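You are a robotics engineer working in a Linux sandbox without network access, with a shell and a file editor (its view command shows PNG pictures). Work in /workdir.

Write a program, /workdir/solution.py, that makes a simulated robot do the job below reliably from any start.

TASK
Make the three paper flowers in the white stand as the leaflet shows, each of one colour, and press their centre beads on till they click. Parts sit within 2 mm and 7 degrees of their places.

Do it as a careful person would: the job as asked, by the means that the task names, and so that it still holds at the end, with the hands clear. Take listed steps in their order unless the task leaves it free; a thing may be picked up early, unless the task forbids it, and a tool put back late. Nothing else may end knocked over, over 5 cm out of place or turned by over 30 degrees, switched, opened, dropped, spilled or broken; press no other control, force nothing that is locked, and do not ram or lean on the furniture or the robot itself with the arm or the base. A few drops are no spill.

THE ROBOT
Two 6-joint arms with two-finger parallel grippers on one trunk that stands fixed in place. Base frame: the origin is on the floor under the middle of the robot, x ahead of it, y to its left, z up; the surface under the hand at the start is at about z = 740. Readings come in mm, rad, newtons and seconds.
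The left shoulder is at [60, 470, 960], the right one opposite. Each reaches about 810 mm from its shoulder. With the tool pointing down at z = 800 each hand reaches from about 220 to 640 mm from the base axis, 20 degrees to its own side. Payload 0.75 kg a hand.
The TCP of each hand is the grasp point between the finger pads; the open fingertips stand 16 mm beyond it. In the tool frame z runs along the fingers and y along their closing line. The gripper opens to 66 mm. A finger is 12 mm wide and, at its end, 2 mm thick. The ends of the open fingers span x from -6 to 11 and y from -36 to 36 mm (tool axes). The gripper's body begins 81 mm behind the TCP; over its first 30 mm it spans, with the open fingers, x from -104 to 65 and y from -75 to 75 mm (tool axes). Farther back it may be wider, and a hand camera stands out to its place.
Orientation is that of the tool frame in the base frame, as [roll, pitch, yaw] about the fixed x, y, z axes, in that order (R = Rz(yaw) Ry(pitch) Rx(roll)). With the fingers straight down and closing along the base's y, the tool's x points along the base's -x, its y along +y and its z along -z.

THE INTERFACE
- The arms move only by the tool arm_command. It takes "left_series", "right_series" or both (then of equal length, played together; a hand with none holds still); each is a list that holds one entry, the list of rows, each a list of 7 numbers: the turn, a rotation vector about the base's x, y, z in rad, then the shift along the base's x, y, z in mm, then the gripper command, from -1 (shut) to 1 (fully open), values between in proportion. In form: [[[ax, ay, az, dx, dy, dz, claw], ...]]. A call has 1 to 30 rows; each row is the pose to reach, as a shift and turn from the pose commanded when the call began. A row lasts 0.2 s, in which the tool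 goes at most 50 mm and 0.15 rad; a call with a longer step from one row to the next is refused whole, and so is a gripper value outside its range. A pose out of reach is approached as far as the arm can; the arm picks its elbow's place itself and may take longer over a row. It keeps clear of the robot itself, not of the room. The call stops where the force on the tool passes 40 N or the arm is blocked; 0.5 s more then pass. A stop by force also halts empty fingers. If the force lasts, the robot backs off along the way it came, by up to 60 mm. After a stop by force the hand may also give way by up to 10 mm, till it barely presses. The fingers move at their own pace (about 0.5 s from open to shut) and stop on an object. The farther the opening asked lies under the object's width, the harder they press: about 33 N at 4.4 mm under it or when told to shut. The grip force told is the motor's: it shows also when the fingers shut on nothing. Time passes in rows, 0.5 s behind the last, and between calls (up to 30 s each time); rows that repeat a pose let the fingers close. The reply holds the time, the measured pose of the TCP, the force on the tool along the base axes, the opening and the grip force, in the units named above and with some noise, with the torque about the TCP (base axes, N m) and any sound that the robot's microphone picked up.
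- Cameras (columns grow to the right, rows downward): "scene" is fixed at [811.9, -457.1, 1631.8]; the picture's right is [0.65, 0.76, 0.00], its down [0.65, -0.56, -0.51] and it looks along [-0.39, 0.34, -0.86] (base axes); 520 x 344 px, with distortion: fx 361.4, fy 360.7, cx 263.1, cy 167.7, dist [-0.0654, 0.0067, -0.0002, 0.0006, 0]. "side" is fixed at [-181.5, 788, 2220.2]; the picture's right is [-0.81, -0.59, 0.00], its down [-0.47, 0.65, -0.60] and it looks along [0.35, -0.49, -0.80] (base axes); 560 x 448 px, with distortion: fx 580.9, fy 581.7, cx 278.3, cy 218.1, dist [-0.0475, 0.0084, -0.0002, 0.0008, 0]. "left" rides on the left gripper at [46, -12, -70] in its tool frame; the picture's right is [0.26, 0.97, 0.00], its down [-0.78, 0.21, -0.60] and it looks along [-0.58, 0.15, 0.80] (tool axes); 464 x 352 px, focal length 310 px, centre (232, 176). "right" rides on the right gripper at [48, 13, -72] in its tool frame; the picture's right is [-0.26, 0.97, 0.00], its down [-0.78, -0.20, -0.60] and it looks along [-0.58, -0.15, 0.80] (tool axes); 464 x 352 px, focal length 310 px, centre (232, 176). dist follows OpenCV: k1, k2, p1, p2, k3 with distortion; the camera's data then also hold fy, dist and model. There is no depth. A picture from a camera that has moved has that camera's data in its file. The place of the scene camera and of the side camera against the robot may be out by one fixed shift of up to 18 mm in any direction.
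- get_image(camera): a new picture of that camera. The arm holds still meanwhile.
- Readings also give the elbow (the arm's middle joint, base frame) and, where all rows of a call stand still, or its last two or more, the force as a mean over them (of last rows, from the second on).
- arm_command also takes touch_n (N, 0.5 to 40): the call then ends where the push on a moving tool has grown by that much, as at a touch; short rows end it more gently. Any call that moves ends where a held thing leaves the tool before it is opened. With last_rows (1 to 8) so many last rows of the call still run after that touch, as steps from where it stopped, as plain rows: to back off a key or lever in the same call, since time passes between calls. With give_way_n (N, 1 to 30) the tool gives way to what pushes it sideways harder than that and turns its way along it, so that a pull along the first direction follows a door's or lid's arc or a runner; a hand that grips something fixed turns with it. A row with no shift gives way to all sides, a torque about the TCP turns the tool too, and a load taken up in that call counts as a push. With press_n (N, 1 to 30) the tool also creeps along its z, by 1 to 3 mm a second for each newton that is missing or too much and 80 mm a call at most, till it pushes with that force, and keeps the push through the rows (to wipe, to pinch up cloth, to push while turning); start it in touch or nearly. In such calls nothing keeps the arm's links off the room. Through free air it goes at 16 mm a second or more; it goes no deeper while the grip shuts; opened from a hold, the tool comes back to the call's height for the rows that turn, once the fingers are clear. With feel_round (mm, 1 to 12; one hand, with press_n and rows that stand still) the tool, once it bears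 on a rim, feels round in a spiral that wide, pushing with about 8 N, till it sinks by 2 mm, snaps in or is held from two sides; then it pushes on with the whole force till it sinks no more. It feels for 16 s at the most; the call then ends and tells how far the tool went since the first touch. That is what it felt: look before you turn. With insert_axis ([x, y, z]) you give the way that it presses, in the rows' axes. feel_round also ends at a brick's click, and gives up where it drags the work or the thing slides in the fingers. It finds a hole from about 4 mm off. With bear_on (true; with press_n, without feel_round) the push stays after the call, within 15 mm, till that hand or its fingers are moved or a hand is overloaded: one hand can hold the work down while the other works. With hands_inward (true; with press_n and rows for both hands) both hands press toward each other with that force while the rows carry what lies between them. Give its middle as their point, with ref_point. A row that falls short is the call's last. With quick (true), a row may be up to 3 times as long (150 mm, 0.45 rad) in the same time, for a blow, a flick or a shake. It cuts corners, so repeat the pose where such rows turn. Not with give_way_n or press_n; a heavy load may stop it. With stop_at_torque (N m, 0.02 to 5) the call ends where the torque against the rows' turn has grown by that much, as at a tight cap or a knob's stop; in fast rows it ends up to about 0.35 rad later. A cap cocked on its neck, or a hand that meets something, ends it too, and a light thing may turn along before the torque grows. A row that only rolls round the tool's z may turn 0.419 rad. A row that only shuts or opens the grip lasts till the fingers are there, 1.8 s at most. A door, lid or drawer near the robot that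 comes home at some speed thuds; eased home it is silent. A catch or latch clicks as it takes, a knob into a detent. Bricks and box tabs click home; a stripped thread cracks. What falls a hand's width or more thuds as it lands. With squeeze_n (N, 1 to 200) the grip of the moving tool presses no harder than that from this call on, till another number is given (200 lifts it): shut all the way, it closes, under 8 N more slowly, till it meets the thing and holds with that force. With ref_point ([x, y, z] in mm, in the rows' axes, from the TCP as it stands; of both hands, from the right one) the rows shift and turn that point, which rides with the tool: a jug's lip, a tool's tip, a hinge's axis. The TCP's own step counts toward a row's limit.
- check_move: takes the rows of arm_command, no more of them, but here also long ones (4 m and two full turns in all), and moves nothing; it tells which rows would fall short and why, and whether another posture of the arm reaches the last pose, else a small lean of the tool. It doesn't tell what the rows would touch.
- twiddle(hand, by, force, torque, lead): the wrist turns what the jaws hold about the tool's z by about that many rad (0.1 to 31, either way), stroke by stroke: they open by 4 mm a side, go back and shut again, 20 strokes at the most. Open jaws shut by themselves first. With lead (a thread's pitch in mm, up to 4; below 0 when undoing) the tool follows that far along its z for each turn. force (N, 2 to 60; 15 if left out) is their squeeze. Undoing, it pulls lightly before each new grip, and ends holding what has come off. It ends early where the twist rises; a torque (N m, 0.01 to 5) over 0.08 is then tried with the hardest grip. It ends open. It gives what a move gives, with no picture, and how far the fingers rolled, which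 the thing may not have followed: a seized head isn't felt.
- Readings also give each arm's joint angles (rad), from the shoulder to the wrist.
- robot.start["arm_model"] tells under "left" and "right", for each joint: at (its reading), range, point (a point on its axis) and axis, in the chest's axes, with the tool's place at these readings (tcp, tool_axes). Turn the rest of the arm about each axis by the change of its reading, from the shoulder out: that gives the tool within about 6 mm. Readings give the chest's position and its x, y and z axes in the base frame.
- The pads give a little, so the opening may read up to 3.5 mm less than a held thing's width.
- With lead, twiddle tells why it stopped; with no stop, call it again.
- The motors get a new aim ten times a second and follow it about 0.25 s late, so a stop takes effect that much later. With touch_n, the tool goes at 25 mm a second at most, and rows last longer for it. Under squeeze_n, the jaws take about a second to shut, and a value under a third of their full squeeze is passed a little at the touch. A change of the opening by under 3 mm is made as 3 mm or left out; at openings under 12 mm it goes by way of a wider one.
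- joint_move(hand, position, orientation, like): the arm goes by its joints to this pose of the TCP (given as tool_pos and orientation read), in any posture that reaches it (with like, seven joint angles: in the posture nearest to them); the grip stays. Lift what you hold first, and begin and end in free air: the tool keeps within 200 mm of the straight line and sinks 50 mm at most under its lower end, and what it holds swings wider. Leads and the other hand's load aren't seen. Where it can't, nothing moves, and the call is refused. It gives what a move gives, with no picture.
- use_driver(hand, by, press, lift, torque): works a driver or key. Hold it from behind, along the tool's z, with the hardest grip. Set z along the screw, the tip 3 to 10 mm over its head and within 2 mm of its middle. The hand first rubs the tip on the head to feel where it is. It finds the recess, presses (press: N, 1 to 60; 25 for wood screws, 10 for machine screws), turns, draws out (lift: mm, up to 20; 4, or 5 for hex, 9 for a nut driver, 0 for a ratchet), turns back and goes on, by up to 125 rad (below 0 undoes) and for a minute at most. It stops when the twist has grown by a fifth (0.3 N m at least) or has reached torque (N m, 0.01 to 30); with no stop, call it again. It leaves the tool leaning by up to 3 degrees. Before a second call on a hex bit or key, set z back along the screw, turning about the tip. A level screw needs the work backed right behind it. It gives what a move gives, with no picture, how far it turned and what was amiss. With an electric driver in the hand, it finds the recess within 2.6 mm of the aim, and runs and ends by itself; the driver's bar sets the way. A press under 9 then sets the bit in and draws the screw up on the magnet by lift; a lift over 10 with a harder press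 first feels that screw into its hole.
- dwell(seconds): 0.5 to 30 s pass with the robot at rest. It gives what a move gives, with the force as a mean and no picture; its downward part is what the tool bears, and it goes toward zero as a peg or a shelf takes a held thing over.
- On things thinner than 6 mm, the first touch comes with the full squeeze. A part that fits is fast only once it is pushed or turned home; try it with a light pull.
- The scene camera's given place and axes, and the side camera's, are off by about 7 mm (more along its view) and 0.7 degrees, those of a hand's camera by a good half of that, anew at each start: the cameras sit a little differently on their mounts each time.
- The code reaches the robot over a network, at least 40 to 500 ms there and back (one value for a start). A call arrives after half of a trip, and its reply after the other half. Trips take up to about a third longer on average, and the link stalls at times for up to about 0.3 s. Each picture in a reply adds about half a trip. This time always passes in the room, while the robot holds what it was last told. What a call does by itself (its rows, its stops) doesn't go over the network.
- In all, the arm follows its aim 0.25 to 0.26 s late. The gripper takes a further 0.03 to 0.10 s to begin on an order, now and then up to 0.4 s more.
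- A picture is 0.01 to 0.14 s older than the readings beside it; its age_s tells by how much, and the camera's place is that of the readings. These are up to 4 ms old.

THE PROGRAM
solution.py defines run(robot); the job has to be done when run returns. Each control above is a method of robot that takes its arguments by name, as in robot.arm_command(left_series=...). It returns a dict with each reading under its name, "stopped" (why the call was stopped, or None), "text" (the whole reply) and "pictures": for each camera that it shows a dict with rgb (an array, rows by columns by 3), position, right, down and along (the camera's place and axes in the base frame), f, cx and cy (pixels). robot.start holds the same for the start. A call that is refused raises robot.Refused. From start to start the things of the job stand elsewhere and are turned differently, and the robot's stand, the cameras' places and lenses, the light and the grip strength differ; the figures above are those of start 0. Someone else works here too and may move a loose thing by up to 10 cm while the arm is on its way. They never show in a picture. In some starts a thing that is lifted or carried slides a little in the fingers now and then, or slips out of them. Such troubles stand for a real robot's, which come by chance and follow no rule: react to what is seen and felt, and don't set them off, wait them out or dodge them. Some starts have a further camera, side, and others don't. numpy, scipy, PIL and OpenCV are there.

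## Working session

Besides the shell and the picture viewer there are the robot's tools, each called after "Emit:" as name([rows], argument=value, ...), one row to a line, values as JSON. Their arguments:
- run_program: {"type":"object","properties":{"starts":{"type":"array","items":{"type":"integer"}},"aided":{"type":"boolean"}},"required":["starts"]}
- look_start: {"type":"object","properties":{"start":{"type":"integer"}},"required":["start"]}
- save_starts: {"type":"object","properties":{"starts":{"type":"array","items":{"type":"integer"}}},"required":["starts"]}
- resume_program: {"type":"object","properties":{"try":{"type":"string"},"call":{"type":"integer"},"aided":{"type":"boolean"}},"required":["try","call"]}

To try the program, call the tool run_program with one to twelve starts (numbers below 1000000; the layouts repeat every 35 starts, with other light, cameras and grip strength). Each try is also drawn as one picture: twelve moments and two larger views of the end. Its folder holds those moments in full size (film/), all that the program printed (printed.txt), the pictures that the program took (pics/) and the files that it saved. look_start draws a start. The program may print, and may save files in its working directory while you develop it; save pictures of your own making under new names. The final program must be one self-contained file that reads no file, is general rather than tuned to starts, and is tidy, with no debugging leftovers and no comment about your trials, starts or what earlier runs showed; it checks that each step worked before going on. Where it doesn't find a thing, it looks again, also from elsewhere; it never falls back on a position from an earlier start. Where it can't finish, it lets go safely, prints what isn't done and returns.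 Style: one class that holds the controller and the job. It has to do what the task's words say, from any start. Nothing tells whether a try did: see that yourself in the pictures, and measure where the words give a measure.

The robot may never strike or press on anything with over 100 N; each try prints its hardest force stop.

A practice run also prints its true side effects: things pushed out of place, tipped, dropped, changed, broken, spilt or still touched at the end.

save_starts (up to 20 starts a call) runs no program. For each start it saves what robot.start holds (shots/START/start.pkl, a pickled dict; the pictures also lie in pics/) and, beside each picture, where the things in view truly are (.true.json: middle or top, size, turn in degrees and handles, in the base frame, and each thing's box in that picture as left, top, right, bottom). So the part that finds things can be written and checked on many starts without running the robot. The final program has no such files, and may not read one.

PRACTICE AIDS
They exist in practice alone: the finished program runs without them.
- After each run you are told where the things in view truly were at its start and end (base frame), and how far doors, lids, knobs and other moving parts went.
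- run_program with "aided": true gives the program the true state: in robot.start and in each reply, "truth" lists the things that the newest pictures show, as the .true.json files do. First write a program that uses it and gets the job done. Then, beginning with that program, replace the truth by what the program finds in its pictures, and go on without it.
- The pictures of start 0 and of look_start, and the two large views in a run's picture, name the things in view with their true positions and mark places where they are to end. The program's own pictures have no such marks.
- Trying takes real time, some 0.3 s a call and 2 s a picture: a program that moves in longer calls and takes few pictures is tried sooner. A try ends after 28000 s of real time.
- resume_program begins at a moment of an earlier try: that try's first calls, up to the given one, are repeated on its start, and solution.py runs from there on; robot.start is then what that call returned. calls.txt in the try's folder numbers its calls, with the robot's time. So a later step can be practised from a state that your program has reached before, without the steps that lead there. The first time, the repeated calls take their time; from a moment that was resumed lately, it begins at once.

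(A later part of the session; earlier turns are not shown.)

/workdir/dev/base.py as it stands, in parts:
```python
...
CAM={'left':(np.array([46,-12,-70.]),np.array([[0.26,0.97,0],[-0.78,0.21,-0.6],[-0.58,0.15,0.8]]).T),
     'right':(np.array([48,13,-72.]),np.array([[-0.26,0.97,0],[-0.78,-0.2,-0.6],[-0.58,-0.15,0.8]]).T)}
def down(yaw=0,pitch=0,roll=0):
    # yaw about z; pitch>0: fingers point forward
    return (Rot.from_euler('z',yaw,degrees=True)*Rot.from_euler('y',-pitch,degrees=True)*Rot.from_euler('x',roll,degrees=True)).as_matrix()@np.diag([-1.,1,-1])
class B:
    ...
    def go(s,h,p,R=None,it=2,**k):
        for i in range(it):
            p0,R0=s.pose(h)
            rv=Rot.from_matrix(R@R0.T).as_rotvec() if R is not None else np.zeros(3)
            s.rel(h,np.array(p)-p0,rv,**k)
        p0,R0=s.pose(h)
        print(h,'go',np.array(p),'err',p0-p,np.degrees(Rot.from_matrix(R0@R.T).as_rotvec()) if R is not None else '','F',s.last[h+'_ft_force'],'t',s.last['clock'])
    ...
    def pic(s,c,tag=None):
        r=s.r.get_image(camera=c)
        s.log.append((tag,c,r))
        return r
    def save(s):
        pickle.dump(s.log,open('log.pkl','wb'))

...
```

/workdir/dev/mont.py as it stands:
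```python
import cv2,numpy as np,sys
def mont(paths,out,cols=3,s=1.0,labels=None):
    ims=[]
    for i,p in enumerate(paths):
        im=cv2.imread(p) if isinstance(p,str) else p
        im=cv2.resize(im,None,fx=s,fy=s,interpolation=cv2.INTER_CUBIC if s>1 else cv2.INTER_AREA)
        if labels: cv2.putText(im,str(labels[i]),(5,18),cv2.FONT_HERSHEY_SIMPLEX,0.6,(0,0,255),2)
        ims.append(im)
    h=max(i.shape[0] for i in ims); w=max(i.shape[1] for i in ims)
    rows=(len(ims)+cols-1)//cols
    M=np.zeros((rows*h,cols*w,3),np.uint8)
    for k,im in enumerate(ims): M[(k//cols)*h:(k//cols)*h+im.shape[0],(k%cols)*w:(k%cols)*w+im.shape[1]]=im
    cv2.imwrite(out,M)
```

```bash
cd /workdir; head -62 runs/006_start0/printed.txt | sed 's/  */ /g; s/ F .*q / q /; s/0.0, //' | cut -c1-130; python3 -c "
import sys,glob; sys.path.insert(0,'dev')
from mont import mont
import cv2
mont([cv2.imread(f) for f in sorted(glob.glob('runs/006_start0/pics/*_right.png'))[1:]],'view/a.png',2,1.4)"
```

```text
right go [470 -90 900] err [ 1.4 0.1 -0.4] [ 0.16 -0.29 0.37] F [-4.6, -4.1, -0.1] t 4.3
step cum [1. 0. 0.] meas [ 0.7 0.4 -0.3] rot [0. 0. 0.] q [0.745, 0.508, 1.45, 0.005, 0.744, -0.016]
step cum [2. 0. 0.] meas [ 1.3 0.5 -0.3] rot [0. 0. 0.] q [0.744, 0.51, 1.447, 0.005, 0.745, -0.016]
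step cum [3. 0. 0.] meas [2.7 0.6 0.3] rot [-0.04 0.04 -0.11] q [0.742, 0.511, 1.44, 0.005, 0.749, -0.016]
step cum [4. 0. 0.] meas [3.3 0.1 0.6] rot [-0.04 0.04 -0.23] q [0.742, 0.513, 1.44, 0.005, 0.749, -0.016]
step cum [6. 0. 0.] meas [6.3 0.6 0.2] rot [-0.04 0.04 -0.23] q [0.738, 0.52, 1.428, 0.005, 0.752, -0.019]
step cum [8. 0. 0.] meas [ 7.2 0.6 -0.8] rot [-0.04 0.04 -0.23] q [0.737, 0.524, 1.424, 0.007, 0.752, -0.021]
step cum [7. 0. 0.] meas [ 7.4 0.6 -0.7] rot [-0.04 0.04 -0.23] q [0.737, 0.525, 1.422, 0.007, 0.752, -0.023]
step cum [6. 0. 0.] meas [ 7.6 0.7 -0.6] rot [-0.04 0.04 -0.23] q [0.737, 0.525, 1.422, 0.007, 0.752, -0.023]
step cum [5. 0. 0.] meas [ 8.1 1.1 -0.4] rot [ 0.12 -0.13 -0.23] q [0.737, 0.525, 1.422, 0.007, 0.75, -0.023]
step cum [4. 0. 0.] meas [ 8.2 1.1 -0.5] rot [ 0.04 -0.2 -0.28] q [0.737, 0.525, 1.422, 0.007, 0.749, -0.021]
step cum [2. 0. 0.] meas [ 7.8 0.8 -1.4] rot [ 0.04 -0.04 -0.29] q [0.737, 0.525, 1.424, 0.007, 0.749, -0.021]
step cum [0. 0. 0.] meas [ 6.1 -1.1 -5.1] rot [-0.16 0.17 -0.52] q [0.737, 0.525, 1.436, 0.003, 0.744, -0.016]
step cum [-2. 0. 0.] meas [ 5.3 -1.5 -6.2] rot [-0.2 0.21 -0.57] q [0.737, 0.525, 1.44, 0.003, 0.742, -0.012]
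step cum [-4. 0. 0.] meas [ 2.4 -2. -9.5] rot [-0.55 0.43 -0.68] q [0.74, 0.524, 1.452, 0.0, 0.737, -0.009]
step cum [-2. 0. 0.] meas [ 2.3 -2. -9.4] rot [-0.55 0.43 -0.68] q [0.74, 0.524, 1.452, 0.0, 0.735, -0.009]
step cum [0. 0. 0.] meas [ 1.7 -2.4 -9.8] rot [-0.63 0.67 -0.63] q [0.74, 0.524, 1.452, 0.0, 0.74, -0.009]
step cum [0. 1. 0.] meas [ 1.9 -2.3 -9.3] rot [-0.63 0.67 -0.63] q [0.74, 0.524, 1.452, 0.0, 0.742, -0.009]
step cum [0. 2. 0.] meas [ 2.8 -1.3 -7.1] rot [-0.59 0.47 -0.56] q [0.74, 0.524, 1.445, 0.0, 0.745, -0.009]
step cum [0. 3. 0.] meas [ 2.9 -1.2 -6.7] rot [-0.59 0.47 -0.56] q [0.74, 0.524, 1.443, 0.0, 0.747, -0.009]
step cum [0. 4. 0.] meas [ 3. -1. -6.4] rot [-0.47 0.35 -0.68] q [0.74, 0.524, 1.442, 0.0, 0.747, -0.007]
step cum [0. 6. 0.] meas [ 3.8 2.7 -2.2] rot [-0.15 0.01 -0.56] q [0.745, 0.524, 1.431, -0.003, 0.75, -0.002]
step cum [0. 8. 0.] meas [ 3.6 4.3 -1. ] rot [-0.11 -0.03 -0.56] q [0.749, 0.524, 1.424, -0.005, 0.752, 0.003]
step cum [0. 7. 0.] meas [ 3.5 4.6 -1.1] rot [-0.11 -0.03 -0.56] q [0.749, 0.525, 1.424, -0.005, 0.752, 0.003]
step cum [0. 6. 0.] meas [ 3.6 4.8 -1. ] rot [-0.11 -0.03 -0.56] q [0.749, 0.525, 1.422, -0.005, 0.752, 0.003]
step cum [0. 5. 0.] meas [ 3.7 4.8 -1. ] rot [-0.11 -0.03 -0.56] q [0.749, 0.525, 1.422, -0.005, 0.752, 0.003]
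step cum [0. 4. 0.] meas [ 3.9 5.2 -0.8] rot [-0.04 -0.11 -0.39] q [0.749, 0.525, 1.422, -0.003, 0.75, 0.0]
step cum [0. 2. 0.] meas [ 3.4 5. -1.8] rot [-0.04 -0.11 -0.39] q [0.749, 0.525, 1.426, -0.002, 0.747, -0.003]
step cum [0. 0. 0.] meas [ 3.7 2.8 -4. ] rot [-0.15 0.01 -0.39] q [0.745, 0.525, 1.433, 0.0, 0.744, -0.009]
step cum [ 0. -2. 0.] meas [ 2.7 0.4 -7.4] rot [-0.31 0.33 -0.23] q [0.742, 0.525, 1.443, 0.003, 0.74, -0.014]
step cum [ 0. -4. 0.] meas [ 2.5 -1.2 -8.9] rot [-0.47 0.42 -0.31] q [0.74, 0.525, 1.449, 0.005, 0.738, -0.016]
step cum [ 0. -2. 0.] meas [ 2.4 -1.3 -8.9] rot [-0.47 0.42 -0.31] q [0.74, 0.524, 1.449, 0.005, 0.738, -0.016]
step cum [0. 0. 0.] meas [ 2.2 -1.5 -8.8] rot [-0.51 0.47 -0.31] q [0.74, 0.524, 1.45, 0.003, 0.74, -0.016]
step cum [0. 0. 1.] meas [ 1.8 -1.8 -8.8] rot [-0.63 0.67 -0.29] q [0.74, 0.524, 1.449, 0.003, 0.744, -0.016]
step cum [0. 0. 2.] meas [ 1.6 -2. -8.7] rot [-0.71 0.75 -0.29] q [0.74, 0.524, 1.449, 0.003, 0.745, -0.016]
step cum [0. 0. 3.] meas [ 1.7 -1.9 -8.3] rot [-0.63 0.67 -0.29] q [0.74, 0.524, 1.447, 0.003, 0.747, -0.016]
step cum [0. 0. 4.] meas [ 1.5 -2.2 -8.3] rot [-0.82 0.8 -0.31] q [0.74, 0.524, 1.447, 0.003, 0.749, -0.016]
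step cum [0. 0. 6.] meas [ 1.4 -2. -7.1] rot [-0.86 0.84 -0.31] q [0.74, 0.522, 1.443, 0.003, 0.756, -0.016]
step cum [0. 0. 8.] meas [ 1.5 -2.1 -6.2] rot [-0.9 0.96 -0.34] q [0.74, 0.522, 1.44, 0.003, 0.761, -0.014]
step cum [0. 0. 7.] meas [ 1.7 -1.8 -5.7] rot [-0.82 0.88 -0.29] q [0.74, 0.522, 1.438, 0.003, 0.761, -0.014]
step cum [0. 0. 6.] meas [ 2.2 -1.8 -5.2] rot [-0.79 0.83 -0.29] q [0.74, 0.522, 1.438, 0.003, 0.759, -0.014]
step cum [0. 0. 5.] meas [ 2.4 -1.6 -4.8] rot [-0.71 0.75 -0.29] q [0.74, 0.522, 1.438, 0.003, 0.759, -0.014]
step cum [0. 0. 4.] meas [ 3. -0.7 -4.2] rot [-0.51 0.54 -0.29] q [0.74, 0.522, 1.438, 0.003, 0.754, -0.014]
step cum [0. 0. 2.] meas [ 3.4 -0.4 -3.8] rot [-0.35 0.38 -0.34] q [0.74, 0.52, 1.438, 0.003, 0.75, -0.014]
step cum [0. 0. 0.] meas [ 4.2 0.2 -3.6] rot [-0.16 0.17 -0.29] q [0.74, 0.52, 1.438, 0.003, 0.744, -0.014]
step cum [ 0. 0. -2.] meas [ 4.2 0.3 -4.7] rot [ 0.08 -0.08 -0.29] q [0.74, 0.52, 1.443, 0.003, 0.735, -0.014]
step cum [ 0. 0. -4.] meas [ 4.6 0.6 -4.6] rot [ 0.12 -0.13 -0.34] q [0.74, 0.52, 1.445, 0.003, 0.731, -0.014]
step cum [ 0. 0. -2.] meas [ 4.1 0.2 -4.9] rot [ 0.08 -0.08 -0.29] q [0.74, 0.52, 1.445, 0.003, 0.735, -0.014]
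step cum [0. 0. 0.] meas [ 3.4 -0.5 -5.3] rot [-0.24 0.25 -0.29] q [0.74, 0.52, 1.445, 0.003, 0.74, -0.014]
dwell cum [0. 0. 0.] meas [ 3.5 -0.4 -4.9] rot [-0.16 0.17 -0.29] q [0.74, 0.52, 1.445, 0.003, 0.74, -0.012]
dith cum [0. 0. 0.] meas [ 3.4 -1.4 -5.6] rot [-0.43 0.15 -0.61] q [0.74, 0.52, 1.445, -0.003, 0.742, -0.005]
dith cum [1. 0. 0.] meas [ 5. -1. -3.4] rot [-0.35 -0.01 -0.64] q [0.74, 0.52, 1.44, -0.003, 0.744, -0.007]
dith cum [2. 0. 0.] meas [ 6. -1.3 -3.4] rot [-0.42 -0.08 -0.74] q [0.738, 0.522, 1.435, -0.007, 0.747, -0.003]
dith cum [0. 0. 0.] meas [ 3. 0.3 -5.3] rot [-0.35 0.22 -0.39] q [0.744, 0.522, 1.44, 0.0, 0.747, -0.009]
dith cum [0. 1. 0.] meas [ 3.9 0. -3.7] rot [-0.54 0.2 -0.75] q [0.744, 0.522, 1.436, -0.007, 0.752, 0.0]
dith cum [0. 0. 0.] meas [ 3.7 -1.7 -6.7] rot [-0.58 0.32 -0.9 ] q [0.74, 0.522, 1.445, -0.005, 0.744, -0.002]
dith cum [0. 0. 1.] meas [ 3.2 -0.9 -5.5] rot [-0.5 0.23 -0.73] q [0.742, 0.522, 1.442, -0.005, 0.745, -0.002]
dith cum [0. 0. 0.] meas [ 3. -1.9 -5.7] rot [-0.74 0.41 -0.69] q [0.742, 0.522, 1.443, -0.009, 0.75, 0.002]
same-side cum [0. 0. 0.] meas [ 2.6 -0.1 1.9] rot [-0.11 -0.18 -0.79] q [0.744, 0.508, 1.443, -0.007, 0.749, 0.005]
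same-side cum [1. 0. 0.] meas [ 2.1 -0.2 0.8] rot [-0.23 -0.06 -0.67] q [0.744, 0.508, 1.443, -0.005, 0.75, 0.0]
same-side cum [2. 0. 0.] meas [ 2. -0.8 -1. ] rot [-0.46 0.19 -0.67] q [0.744, 0.511, 1.443, -0.005, 0.752, 0.0]
same-side cum [0. 0. 0.] meas [ 2.4 -0.1 0.2] rot [-0.31 0.03 -0.73] q [0.744, 0.511, 1.442, -0.005, 0.75, 0.002]
```

View /workdir/view/a.png

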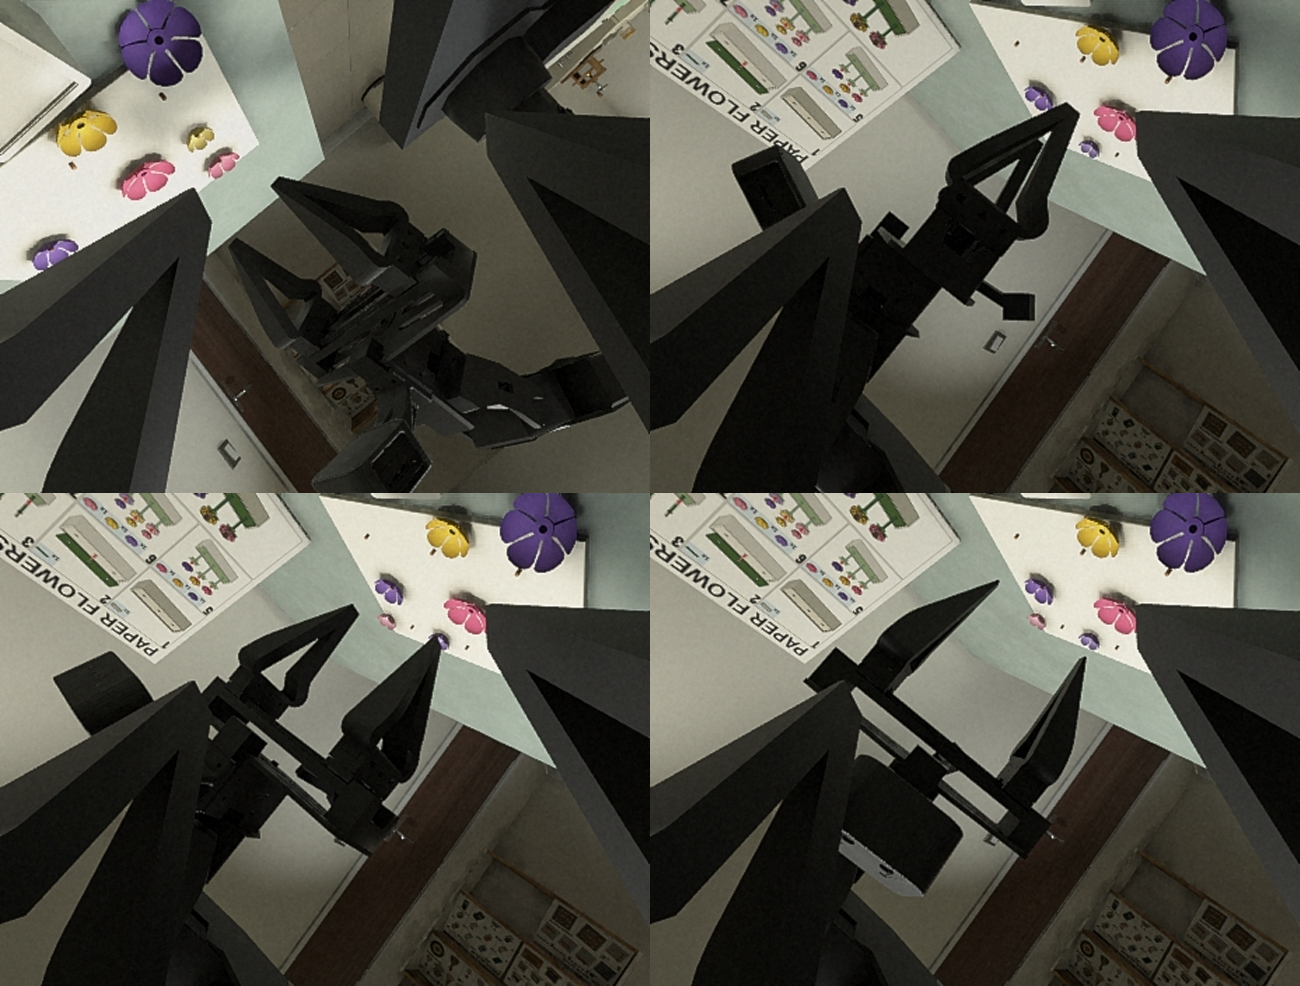

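```bash
cd /workdir; cat > dev/e3.py <<'E'
def run(robot):
    b=B(robot)
    def lk(h,t,d,yaw,tilt,tag):
        R=down(yaw,tilt); c,A=CAM[h]
        p=np.array(t)-R@A[:,2]*d-R@c
        b.go(h,p+[0,0,40],R,it=1); b.go(h,p,R,it=1); b.pic(h,tag)
    h='right'
    b.go(h,[420,-280,1000],down(20,20),it=1)
    lk(h,(515,-300,756),125,10,-25,'collar')
    b.go(h,[420,-280,950],down(20,0),it=1)
    lk(h,(410,-275,756),125,20,-15,'bead')
    lk(h,(382,-300,756),150,20,-15,'card')
    lk(h,(555,-130,750),130,35,25,'bead2')
    lk(h,(500,-230,750),130,35,25,'collar side')
    b.go(h,[420,-280,950],down(20,20),it=1)
    lk(h,(445,-385,860),105,10,45,'stem top')
    lk(h,(445,-385,820),150,10,35,'stem')
    b.go(h,[350,-300,1000],down(20,20),it=1)
    h='left'
    lk(h,(471,254,756),125,-25,-25,'large')
    lk(h,(471,254,756),140,-25,25,'large side')
    lk(h,(408,260,756),115,-25,-25,'small')
    lk(h,(413,342,756),115,-25,-25,'mid')
    lk(h,(413,342,756),130,-25,25,'mid side')
    b.go(h,[400,250,950],down(-20,20),it=1)
    b.save()
E
cat dev/base.py dev/e3.py > solution.py
```

```text
(no output)
```

Emit:
run_program(starts=[0])

```text
start 0: the program ran to its end; ended at 56 s after 41 calls; force stops 0; side effects: none; picture: runs/007_start0/film.png
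truly, at the start (base frame, mm): white flower stand middle [457.0, -30.0, 763.0], turned -87.0 degrees; moss card middle [382.0, -300.0, 757.0], turned -90.0 degrees; flower stem middle [585.0, -385.0, 811.0], turned -90.0 degrees; leaf collar middle [693.0, -280.0, 744.0], turned -164.0 degrees; large petal cup middle [471.0, 254.0, 754.0], turned 89.0 degrees; middle petal cup middle [413.0, 342.0, 754.0], turned -77.0 degrees; small petal cup middle [631.0, 329.0, 754.0], turned 91.0 degrees; flower stem middle [515.0, -385.0, 811.0], turned -90.0 degrees; leaf collar middle [515.0, -300.0, 752.0], turned -90.0 degrees; large petal cup middle [610.0, 73.0, 746.0], turned 174.0 degrees; middle petal cup middle [458.0, 143.0, 754.0], turned -44.0 degrees; small petal cup middle [408.0, 260.0, 754.0], turned -49.0 degrees; flower stem middle [445.0, -385.0, 811.0], turned -90.0 degrees; leaf collar middle [502.0, -227.0, 752.0], turned 176.0 degrees; large petal cup middle [377.0, 130.0, 751.0], turned 54.0 degrees; middle petal cup middle [584.0, 249.0, 754.0], turned -55.0 degrees
truly, at the end (base frame, mm): white flower stand middle [464.0, 0.0, 763.0], turned -79.0 degrees; moss card middle [382.0, -300.0, 757.0], turned -90.0 degrees; flower stem middle [585.0, -385.0, 811.0], turned -90.0 degrees; leaf collar middle [693.0, -280.0, 744.0], turned -164.0 degrees; large petal cup middle [471.0, 254.0, 754.0], turned 89.0 degrees; middle petal cup middle [413.0, 342.0, 754.0], turned -77.0 degrees; small petal cup middle [631.0, 329.0, 754.0], turned 91.0 degrees; flower stem middle [515.0, -385.0, 811.0], turned -90.0 degrees; leaf collar middle [515.0, -300.0, 752.0], turned -90.0 degrees; large petal cup middle [610.0, 73.0, 746.0], turned 174.0 degrees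; middle petal cup middle [458.0, 143.0, 754.0], turned -44.0 degrees; small petal cup middle [408.0, 260.0, 754.0], turned -49.0 degrees; flower stem middle [445.0, -385.0, 811.0], turned -90.0 degrees; leaf collar middle [502.0, -227.0, 752.0], turned 176.0 degrees; large petal cup middle [377.0, 130.0, 751.0], turned 54.0 degrees; middle petal cup middle [584.0, 249.0, 754.0], turned -55.0 degrees
7.21] [ 0.52 -1.51  0.44] F [1.3, 0.0, 1.7] t 9.9
right go [ 392.61 -275.21  789.39] err [-4.71 -1.29 -2.19] [-0.36  0.73 -0.06] F [-3.7, -1.7, 1.2] t 11.1
right go [ 355.03 -299.71  852.46] err [ 2.37  4.41 -5.16] [-0.02  0.31  0.06] F [4.4, 3.2, -2.5] t 13.1
right go [ 355.03 -299.71  812.46] err [1.57 1.21 8.14] [ 0.46 -0.67  0.15] F [0.4, 2.0, 2.2] t 14.3
right go [ 519.85 -146.68  807.42] err [ -2.05 -11.42  -7.72] [-0.78  1.08 -1.  ] F [-5.6, -4.4, 3.2] t 17.2
right go [ 519.85 -146.68  767.42] err [ 3.95 -2.42  4.08] [ 0.45 -0.5  -0.43] F [-4.3, -6.7, 7.1] t 18.4
right go [ 464.85 -246.68  807.42] err [-6.15 13.08 -9.12] [-0.19  0.59  1.39] F [3.4, 3.5, -2.0] t 20.5
right go [ 464.85 -246.68  767.42] err [ 3.35  1.68 10.78] [ 0.7  -0.96  0.34] F [1.0, 1.4, 1.5] t 21.7
right go [ 420 -280  950] err [ -1.3  -6.2 -13.4] [-0.98  1.36 -0.76] F [0.5, -0.7, -3.1] t 24.5
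right go [ 427.18 -385.35  899.36] err [ 3.22 13.45 13.54] [-0.05  1.12  0.66] F [3.5, 2.3, -0.8] t 26.4
right go [ 427.18 -385.35  859.36] err [ 0.42 -0.05  5.64] [ 0.13 -0.59  0.26] F [0.7, 0.9, 2.0] t 28.2
right go [ 384.78 -385.97  876.95] err [ 18.82  -3.03 -10.95] [ 0.78 -4.64 -0.19] F [4.1, 0.7, -1.9] t 30.0
right go [ 384.78 -385.97  836.95] err [ 1.52 -0.33  6.25] [ 0.08 -0.58  0.5 ] F [0.4, -0.3, 1.3] t 31.2
right go [ 350 -300 1000] err [  32.9  -85.4 -159.1] [  3.74 -14.14  -9.7 ] F [2.0, 0.3, -1.4] t 32.8
left go [457.87 252.67 834.39] err [-2.57  0.73  0.31] [-0.79  0.47  1.04] F [-6.3, 3.7, -0.2] t 35.5
left go [457.87 252.67 794.39] err [1.93 1.13 3.41] [ 0.02 -0.16 -0.17] F [-1.2, 1.6, 1.9] t 36.7
left go [422.2  266.83 819.19] err [-1.2   1.17 -7.89] [ 0.71  0.45 -0.33] F [4.6, -2.3, -2.8] t 39.7
left go [422.2  266.83 779.19] err [ 2.6  -1.33  9.01] [-0.5  -0.88  0.06] F [1.4, -0.8, 3.1] t 41.0
left go [397.2  259.24 824.69] err [-2.5   2.26 -2.99] [0.26 0.11 0.41] F [-4.3, 2.3, 0.4] t 43.9
left go [397.2  259.24 784.69] err [-1.7   1.26  1.71] [0.33 0.52 0.46] F [-4.1, 2.6, 1.6] t 45.2
left go [402.2  341.24 824.69] err [ 1.1  -5.84 -7.59] [-0.55  0.37 -0.51] F [5.4, -1.2, -1.1] t 47.1
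left go [402.2  341.24 784.69] err [ 1.8  -2.04 10.81] [-0.6  -1.07 -0.89] F [-0.6, -0.8, 1.9] t 48.3
left go [372.66 352.54 814.39] err [-2.06  0.36 -6.09] [0.35 1.19 0.01] F [4.1, -2.1, -3.0] t 51.2
left go [372.66 352.54 774.39] err [ 2.44 -0.94 20.71] [-0.04 -0.28  0.14] F [1.4, 0.3, -0.4] t 52.6
left go [400 250 950] err [ -2.5   7.2 -12.2] [1.01 1.1  0.11] F [-0.9, 2.5, -2.3] t 55.8
```

```bash
cd /workdir; python3 -c "
import sys,glob,pickle; sys.path.insert(0,'dev')
from mont import mont
import cv2
L=pickle.load(open('runs/007_start0/log.pkl','rb'))
mont([r['pictures'][c]['rgb'][::-1,::-1,::-1].copy() for t,c,r in L],'view/a.png',3,1.35,[t for t,c,r in L])"
```

```text
(no output)
```

View /workdir/view/a.png

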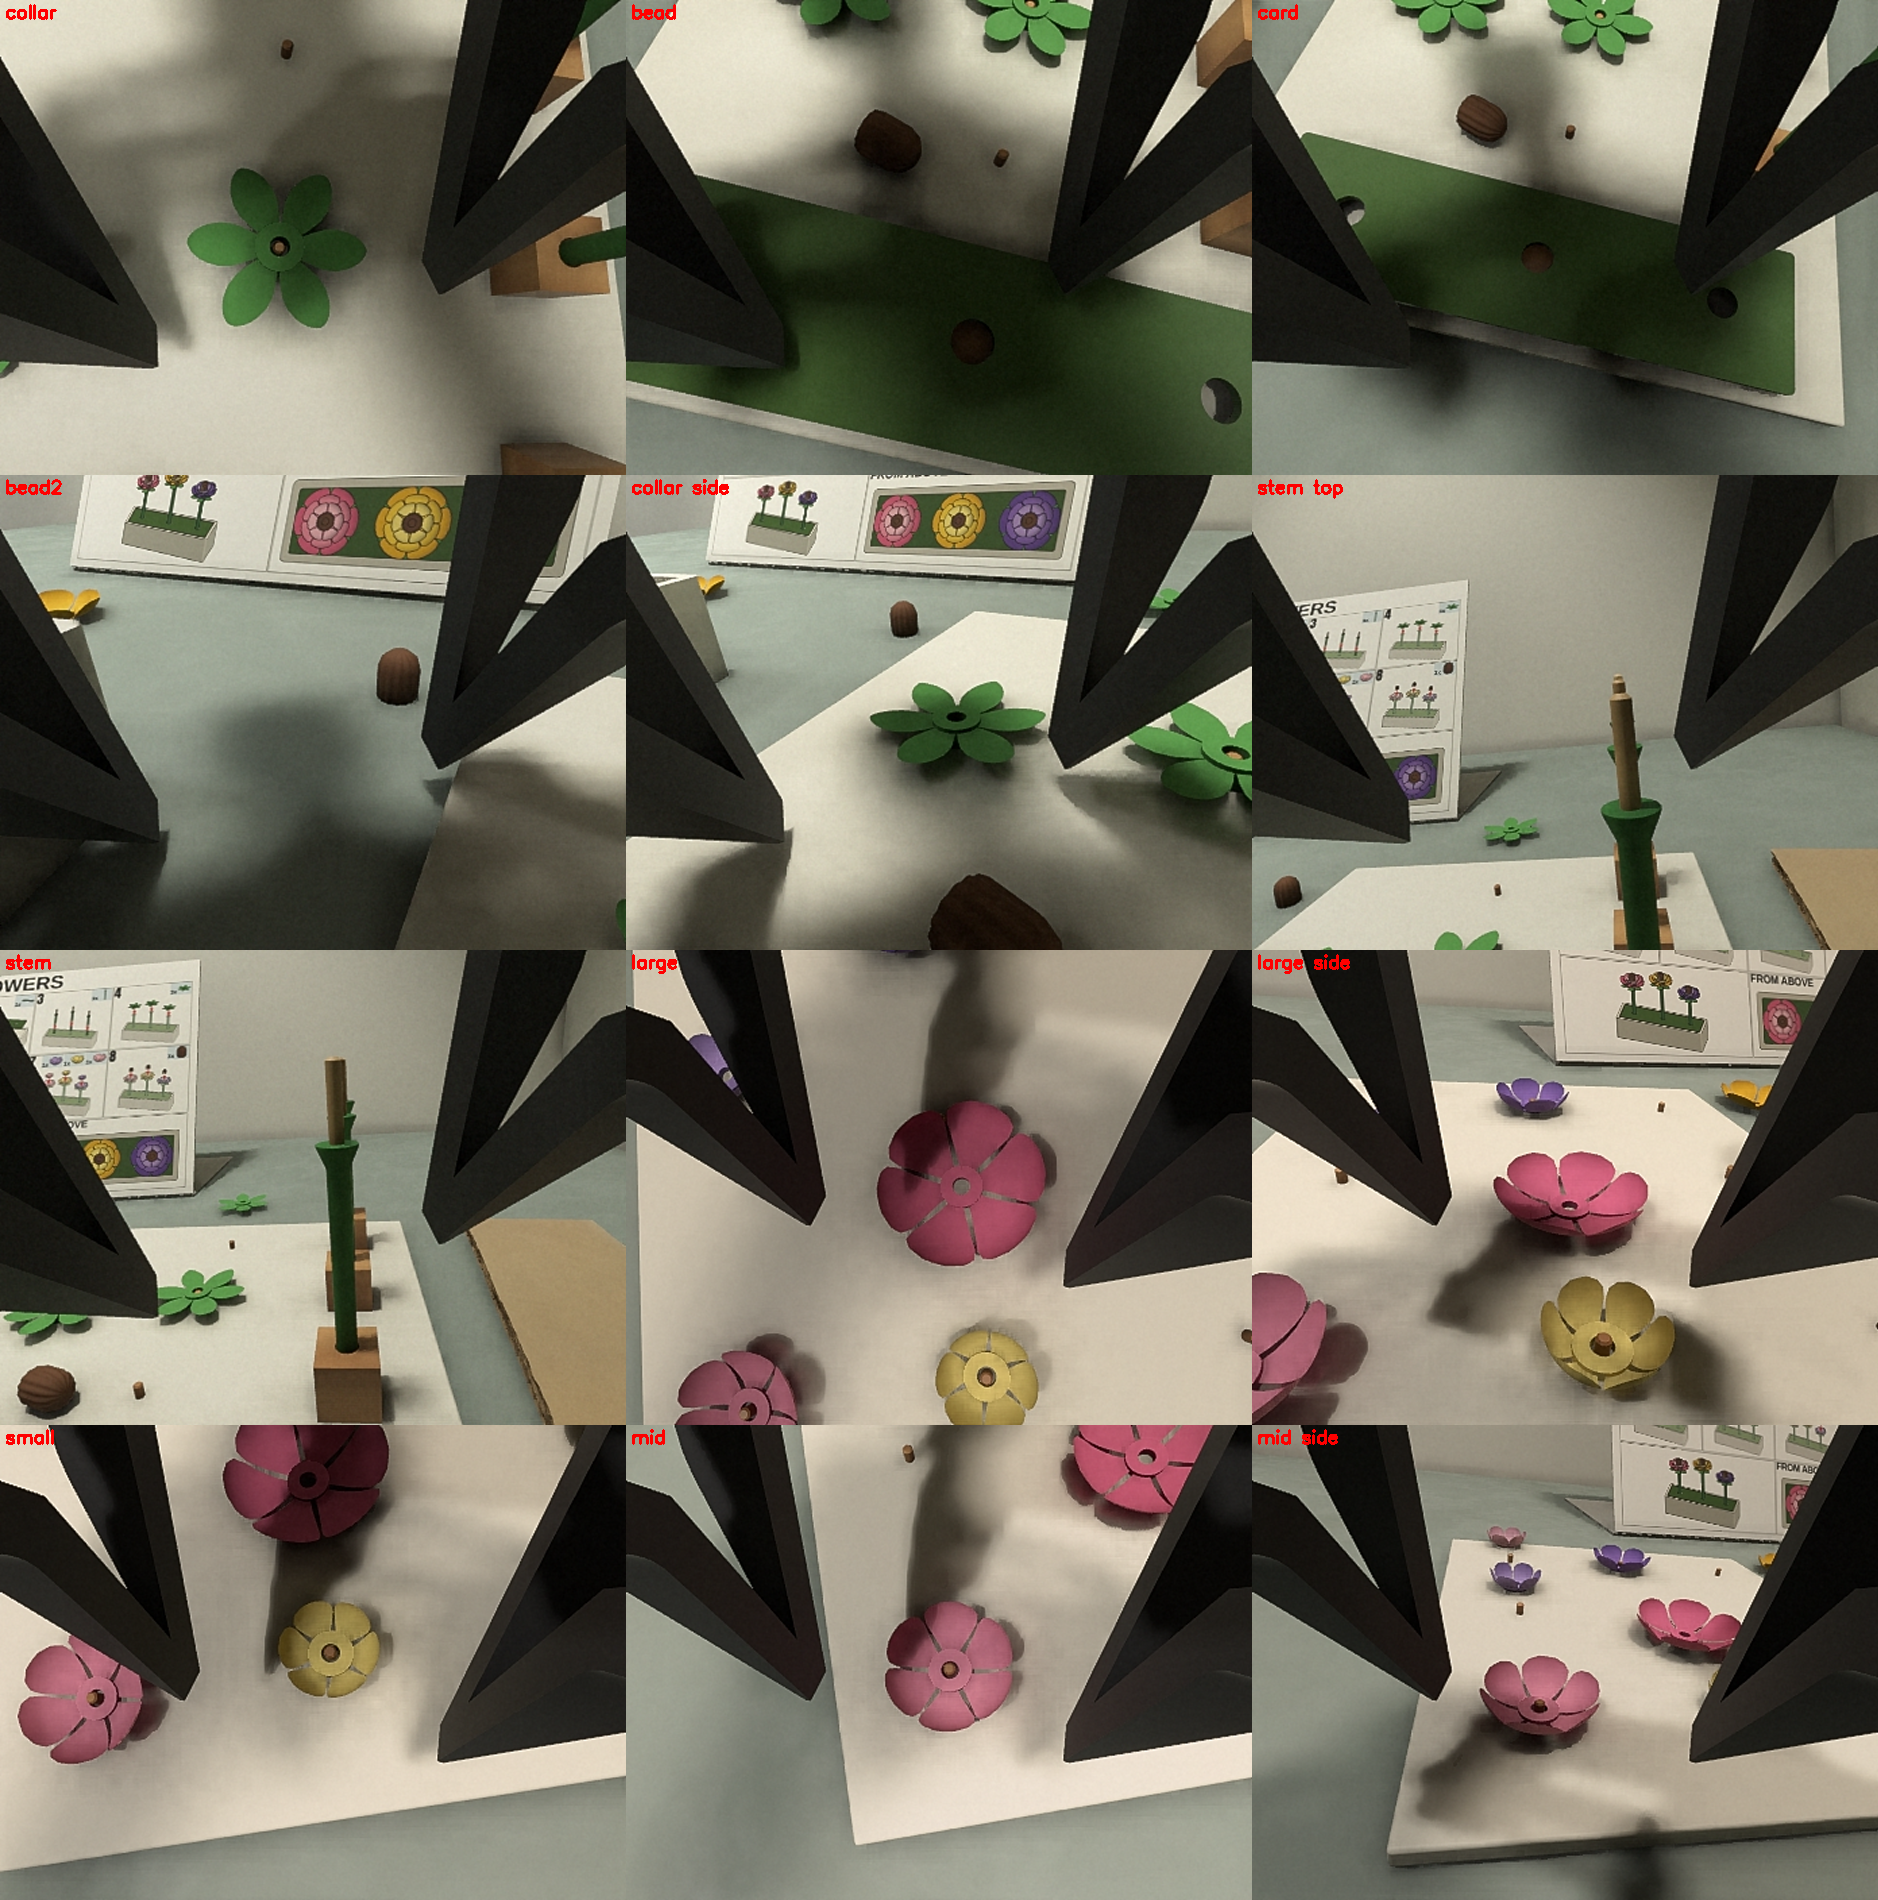

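```bash
cd /workdir; cat > dev/kin.py <<'E'
import numpy as np, cv2, pickle, time
from scipy.spatial.transform import Rotation as Rot
np.set_printoptions(precision=2,suppress=True,linewidth=200)
SH={'left':np.array([60,470,960.]),'right':np.array([60,-470,960.])}
L1,L2,L3=305.94,300.,199.75
KINK=np.arctan2(60,300)
PERM=np.array([[0,0,1.],[0,1,0],[-1,0,0]])
def ik(h,p,R,flip=False):
    W=p-L3*R[:,2]-SH[h]; D=np.linalg.norm(W); az=np.arctan2(W[1],W[0]); r=np.hypot(W[0],W[1])
    Dc=min(D,L1+L2-1e-6)
    bend=np.arccos((Dc**2-L1**2-L2**2)/(2*L1*L2))
    up=np.arctan2(W[2],r)+np.arctan2(L2*np.sin(bend),L1+L2*np.cos(bend))
    F=Rot.from_euler('ZY',[az,bend-up]).as_matrix()
    a=Rot.from_matrix(F.T@R@PERM.T).as_euler('XYX')
    if flip: a=np.array([a[0]-np.pi*np.sign(a[0]),-a[1],a[2]-np.pi*np.sign(a[2])])
    return np.array([az,-up,bend,*a])
def fk(h,q):
    A=Rot.from_euler('ZY',q[:2]).as_matrix(); F=Rot.from_euler('ZY',[q[0],q[1]+q[2]]).as_matrix()
    R=F@Rot.from_euler('XYX',q[3:]).as_matrix()@PERM
    return SH[h]+L1*A[:,0]+L2*F[:,0]+L3*R[:,2],R
def from_reading(h,j):
    s=-1 if h=='left' else 1
    return np.array([s*j[0],j[1]-np.pi/2+KINK,j[3]-KINK,s*j[4],j[5],s*j[6]])
def to_reading(h,q):
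    s=-1 if h=='left' else 1
    return [float(x) for x in (s*q[0],q[1]+np.pi/2-KINK,0,q[2]+KINK,s*q[3],q[4],s*q[5])]
def pose(r,h): return np.array(r[h+'_tool_pos'],float),Rot.from_euler('xyz',r[h+'_orientation']).as_matrix()
def tool(az,tilt):
    """tilt>0: camera under the tool; tilt<0: camera on top; fingers lean toward azimuth az"""
    R=Rot.from_euler('ZY',[az,-abs(tilt)],degrees=True).as_matrix()@np.diag([-1.,1,-1])
    return R if tilt>=0 else R@np.diag([-1.,-1,1])
CAM={'left':(np.array([46,-12,-70.]),np.array([[0.26,0.97,0],[-0.78,0.21,-0.6],[-0.58,0.15,0.8]]).T),
     'right':(np.array([48,13,-72.]),np.array([[-0.26,0.97,0],[-0.78,-0.2,-0.6],[-0.58,-0.15,0.8]]).T)}
E
cat > /tmp/t.py <<'E'
exec(open('/workdir/dev/kin.py').read())
for f in ('005','007'):
  for t,c,r in pickle.load(open(f'/workdir/runs/{f}_start0/log.pkl','rb')):
    s=r['state']; p,R=pose(s,c); q=from_reading(c,s[c+'_joint angles']); p2,R2=fk(c,q)
    P=r['pictures'][c]; C=np.stack([P['right'],P['down'],P['along']],1)
    print(c,p2-p,np.degrees(Rot.from_matrix(R2@R.T).as_rotvec()),np.degrees(ik(c,p,R)-q),R.T@(P['position']-p),np.degrees(Rot.from_matrix(R.T@C).as_rotvec()))
E
python3 /tmp/t.py | cut -c1-170
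```

```text
right [ 0.43 -0.56 -0.4 ] [-0.05  0.01  0.06] [ 0.08 -0.17  0.28  0.07 -0.2  -0.01] [ 47.82  13.36 -71.25] [-25.78 -33.31 100.9 ]
right [ 0.64 -0.65 -0.17] [-0.05 -0.08 -0.03] [ 0.07 -0.34  0.62  0.13 -0.24 -0.06] [ 49.68  17.9  -74.29] [-25.7  -33.09 100.7 ]
right [-0.2  -0.01 -1.12] [ 0.02  0.05 -0.02] [-0.   -0.06 -0.09 -0.26  0.05  0.25] [ 47.49  13.93 -71.45] [-26.23 -33.39 101.14]
right [ 0.04  0.08 -0.77] [ 0.   -0.01  0.04] [ 0.01 -0.04 -0.06 -0.2   0.08  0.22] [ 49.68  36.98 -82.34] [-27.43 -31.52 100.72]
right [-0.12  0.58 -0.53] [-0.03  0.    0.09] [-0.04 -0.13  0.17  0.08 -0.06 -0.04] [ 42.85  25.63 -74.48] [-28.03 -32.69 101.06]
right [ 0.17 -0.21 -0.2 ] [0.1  0.05 0.02] [ 0.05 -0.07  0.08 -0.26 -0.07  0.19] [ 47.21  15.02 -72.42] [-25.85 -33.23 100.89]
left [-0.03 -0.52 -0.76] [ 0.12 -0.03 -0.13] [ 0.02 -0.2   0.27 -0.04 -0.14 -0.09] [ 46.5  -13.48 -70.84] [-30.84 -24.25  72.4 ]
left [-0.06 -0.06 -0.01] [-0.1   0.08 -0.01] [-0.01 -0.01  0.04  0.12 -0.04  0.01] [ 47.39 -15.41 -72.18] [-30.71 -24.06  72.26]
left [ 0.19 -0.18 -0.84] [-0.05  0.01 -0.  ] [ 0.   -0.17  0.16  0.13  0.03 -0.09] [ 47.18 -14.18 -71.37] [-30.82 -24.06  72.33]
left [ 0.34 -0.23 -0.21] [ 0.09 -0.05 -0.07] [-0.02 -0.19  0.35  2.21 -0.15 -2.33] [ 45.58 -10.88 -70.44] [-31.26 -24.04  72.78]
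left [ 0.51  0.37 -0.34] [ 0.03 -0.08  0.02] [-0.04 -0.12  0.14  0.23  0.04 -0.31] [ 46.05 -11.53 -70.41] [-31.24 -24.01  72.61]
right [ 0.14  0.41 -0.26] [0.13 0.03 0.01] [ 0.01 -0.08  0.1  -0.12 -0.01  0.06] [ 47.13  12.91 -72.75] [-25.93 -33.31 100.87]
right [ 0.05  0.01 -0.15] [-0.06  0.04  0.03] [-0.02 -0.07  0.08  0.04 -0.08 -0.01] [ 47.33  12.99 -72.15] [-25.77 -33.35 100.77]
right [-0.06 -0.07 -0.07] [-0.03  0.06  0.05] [ 0.   -0.03  0.03  0.01 -0.06  0.04] [ 47.46  12.9  -72.21] [-25.83 -33.4  100.81]
right [-0.05  0.47 -0.3 ] [-0.04  0.    0.05] [-0.05 -0.08  0.09  0.07 -0.04 -0.05] [ 47.15  12.65 -72.23] [-25.79 -33.39 100.87]
right [0.42 0.08 0.08] [-0.03 -0.07 -0.12] [-0.04 -0.02  0.06  0.54  0.05 -0.65] [ 48.06  12.96 -71.77] [-25.71 -33.54 100.98]
right [ 0.23  0.17 -0.33] [-0.08  0.06  0.06] [-0.02 -0.09  0.09 -0.11  0.06  0.18] [ 48.85  13.03 -71.76] [-26.01 -33.19 100.59]
right [ 0.06  0.38 -0.45] [0.   0.14 0.01] [-0.05 -0.12  0.1  -1.    0.1   0.94] [ 48.16  13.06 -71.84] [-25.68 -33.26 100.77]
left [ 0.06  0.16 -0.67] [0.07 0.14 0.02] [-0.02 -0.19  0.19  0.   -0.16 -0.  ] [ 46.78 -12.34 -68.61] [-31.18 -23.79  72.42]
left [-0.07 -0.23 -0.54] [0.06 0.08 0.01] [ 0.05 -0.11  0.08 -0.09 -0.08  0.13] [ 47.98 -11.93 -69.13] [-31.19 -23.97  72.68]
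left [ 0.25 -0.18 -0.2 ] [ 0.02  0.01 -0.12] [ 0.03 -0.08  0.12 -0.05 -0.05 -0.07] [ 46.17 -12.03 -68.71] [-31.37 -24.21  72.75]
left [ 0.27 -0.54 -0.42] [-0.07 -0.02  0.04] [ 0.02 -0.09  0.08  0.08  0.05  0.01] [ 46.98 -12.06 -68.34] [-31.25 -23.97  72.42]
left [-0.05  0.1  -0.39] [ 0.07  0.09 -0.08] [-0.01 -0.08  0.05 -1.22 -0.05  1.12] [ 47.49 -12.32 -69.54] [-31.25 -23.8   72.13]
```

```bash
cd /workdir; cat > dev/base2.py <<'E'
class B:
    def __init__(s,robot):
        s.r=robot; s.last=robot.start; s.grip={'left':1.,'right':1.}; s.log=[]
        s.aim={h:pose(s.last,h) for h in SH}; s.qa={h:ik(h,*s.aim[h]) for h in SH}
    def note(s,tag,h,r):
        s.log.append((tag,h,s.qa[h].copy(),{k:v for k,v in r.items() if k!='text'}))
        for l in r['text'].split('\n'):
            if not l.startswith(('left_','right_','chest','clock','taken')) and 'allow a turn' not in l: print(tag,l)
    def play(s,h,qs,tag='',grips=None,**k):
        for i in range(0,len(qs),30):
            p0,R0=s.aim[h]; rows=[]
            for j,q in enumerate(qs[i:i+30]):
                p,R=fk(h,q); rows.append([*map(float,Rot.from_matrix(R@R0.T).as_rotvec()),*map(float,p-p0),float(s.grip[h] if grips is None else grips[i+j])])
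            s.last=s.r.arm_command(**{h+'_series':[rows]},**k); s.aim[h]=(p,R); s.qa[h]=np.array(q)
            if s.last['stopped']: print('STOP',s.last['stopped'])
            s.note(tag,h,s.last)
    def goq(s,h,q,tag='',hold=2,step=30,**k):
        q0=s.qa[h]; n=1
        while True:
            P=[fk(h,q0+(q-q0)*i/n) for i in range(n+1)]
            if all(np.linalg.norm(a[0]-b[0])<step and Rot.from_matrix(a[1]@b[1].T).magnitude()<0.14 for a,b in zip(P,P[1:])) and np.abs(q-q0).max()/n<0.16: break
            n+=1
        s.play(h,[q0+(q-q0)*i/n for i in range(1,n+1)]+[q]*hold,tag,**k)
    def go(s,h,p,R,tag='',**k):
        q=ik(h,np.array(p,float),R)
        if abs(q[3])>1.9: q=ik(h,np.array(p,float),R,True)
        s.goq(h,q,tag,**k)
    def pic(s,c,tag=''):
        r=dict(s.r.get_image(camera=c)); r.update({k:v for k,v in s.last.items() if k not in('pictures','truth','text')}); s.note('pic '+tag,c,r); return r
    def dwell(s,h,t,tag='dwell'):
        s.last=s.r.dwell(seconds=t); s.note(tag,h,s.last)
    def save(s): pickle.dump(s.log,open('log.pkl','wb'))
E
cat > dev/e4.py <<'E'
def run(robot):
    b=B(robot); h='left'
    b.dwell(h,2,'start')
    b.go('right',[330,-400,1050],tool(0,0))
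    p,R=np.array([420,120,950.]),tool(-40,20)
    b.last=robot.joint_move(hand=h,position=list(p),orientation=list(Rot.from_matrix(R).as_euler('xyz')))
    b.aim[h]=(p,R); b.qa[h]=ik(h,p,R); b.note('jm',h,b.last); b.dwell(h,2)
    for P,R in (([470,30,900],tool(-25,-33)),([440,260,860],tool(-5,-30))):
        b.go(h,P,R,'post'); b.dwell(h,2)
        q0=b.qa[h].copy()
        for j in range(6):
            st=0.005 if j<3 else 0.006
            q=q0.copy()
            for k in [2,2,1,1,-1,-1,-1,-1,-1,-1,-2,-2,-1,-1,1,1,1,1,1,1]:
                q[j]+=k*st; b.play(h,[q]*3,'j%d'%j)
            b.dwell(h,3)
    b.save()
E
cat dev/kin.py dev/base2.py dev/e4.py > solution.py
```

```text
(no output)
```

Emit:
run_program(starts=[0,3])

```text
start 0: the program ran to its end; ended at 413 s after 260 calls; force stops 0; side effects: none; picture: runs/008_start0/film.png
truly, at the start (base frame, mm): white flower stand middle [457.0, -30.0, 763.0], turned -87.0 degrees; moss card middle [382.0, -300.0, 757.0], turned -90.0 degrees; flower stem middle [585.0, -385.0, 811.0], turned -90.0 degrees; leaf collar middle [693.0, -280.0, 744.0], turned -164.0 degrees; large petal cup middle [471.0, 254.0, 754.0], turned 89.0 degrees; middle petal cup middle [413.0, 342.0, 754.0], turned -77.0 degrees; small petal cup middle [631.0, 329.0, 754.0], turned 91.0 degrees; flower stem middle [515.0, -385.0, 811.0], turned -90.0 degrees; leaf collar middle [515.0, -300.0, 752.0], turned -90.0 degrees; large petal cup middle [610.0, 73.0, 746.0], turned 174.0 degrees; middle petal cup middle [458.0, 143.0, 754.0], turned -44.0 degrees; small petal cup middle [408.0, 260.0, 754.0], turned -49.0 degrees; flower stem middle [445.0, -385.0, 811.0], turned -90.0 degrees; leaf collar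 middle [502.0, -227.0, 752.0], turned 176.0 degrees; large petal cup middle [377.0, 130.0, 751.0], turned 54.0 degrees; middle petal cup middle [584.0, 249.0, 754.0], turned -55.0 degrees
truly, at the end (base frame, mm): white flower stand middle [457.0, -30.0, 763.0], turned -87.0 degrees; moss card middle [382.0, -300.0, 757.0], turned -90.0 degrees; flower stem middle [585.0, -385.0, 811.0], turned -90.0 degrees; leaf collar middle [693.0, -280.0, 744.0], turned -164.0 degrees; large petal cup middle [471.0, 254.0, 754.0], turned 89.0 degrees; middle petal cup middle [413.0, 342.0, 754.0], turned -77.0 degrees; small petal cup middle [631.0, 329.0, 754.0], turned 91.0 degrees; flower stem middle [515.0, -385.0, 811.0], turned -90.0 degrees; leaf collar middle [515.0, -300.0, 752.0], turned -90.0 degrees; large petal cup middle [610.0, 73.0, 746.0], turned 174.0 degrees; middle petal cup middle [458.0, 143.0, 754.0], turned -44.0 degrees; small petal cup middle [408.0, 260.0, 754.0], turned -49.0 degrees; flower stem middle [445.0, -385.0, 811.0], turned -90.0 degrees; leaf collar middle [502.0, -227.0, 752.0], turned 176.0 degrees; large petal cup middle [377.0, 130.0, 751.0], turned 54.0 degrees; middle petal cup middle [584.0, 249.0, 754.0], turned -55.0 degrees

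start 3: the program ran to its end; ended at 352 s after 260 calls; force stops 0; side effects: none; picture: runs/008_start3/film.png
truly, at the start (base frame, mm): white flower stand middle [483.0, 3.0, 763.0], turned 164.0 degrees; moss card middle [352.0, -304.0, 757.0], turned -90.0 degrees; flower stem middle [554.0, -389.0, 811.0], turned -90.0 degrees; leaf collar middle [588.0, -332.0, 752.0], turned 25.0 degrees; large petal cup middle [490.0, 250.0, 754.0], turned -90.0 degrees; middle petal cup middle [402.0, 332.0, 754.0], turned -73.0 degrees; small petal cup middle [706.0, 290.0, 746.0], turned 87.0 degrees; flower stem middle [484.0, -389.0, 811.0], turned -90.0 degrees; leaf collar middle [369.0, -133.0, 744.0], turned -156.0 degrees; large petal cup middle [629.0, 334.0, 754.0], turned 78.0 degrees; middle petal cup middle [490.0, 168.0, 754.0], turned -62.0 degrees; small petal cup middle [402.0, 250.0, 754.0], turned -45.0 degrees; flower stem middle [414.0, -389.0, 811.0], turned -90.0 degrees; leaf collar middle [477.0, -285.0, 752.0], turned -17.0 degrees; large petal cup middle [402.0, 168.0, 754.0], turned -68.0 degrees; middle petal cup middle [578.0, 250.0, 754.0], turned -51.0 degrees
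truly, at the end (base frame, mm): white flower stand middle [483.0, 3.0, 763.0], turned 164.0 degrees; moss card middle [352.0, -304.0, 757.0], turned -90.0 degrees; flower stem middle [554.0, -389.0, 811.0], turned -90.0 degrees; leaf collar middle [588.0, -332.0, 752.0], turned 25.0 degrees; large petal cup middle [490.0, 250.0, 754.0], turned -90.0 degrees; middle petal cup middle [402.0, 332.0, 754.0], turned -73.0 degrees; small petal cup middle [706.0, 290.0, 746.0], turned 87.0 degrees; flower stem middle [484.0, -389.0, 811.0], turned -90.0 degrees; leaf collar middle [369.0, -133.0, 744.0], turned -156.0 degrees; large petal cup middle [629.0, 334.0, 754.0], turned 78.0 degrees; middle petal cup middle [490.0, 168.0, 754.0], turned -62.0 degrees; small petal cup middle [402.0, 250.0, 754.0], turned -45.0 degrees; flower stem middle [414.0, -389.0, 811.0], turned -90.0 degrees; leaf collar middle [477.0, -285.0, 752.0], turned -17.0 degrees; large petal cup middle [402.0, 168.0, 754.0], turned -68.0 degrees; middle petal cup middle [578.0, 250.0, 754.0], turned -51.0 degrees
```

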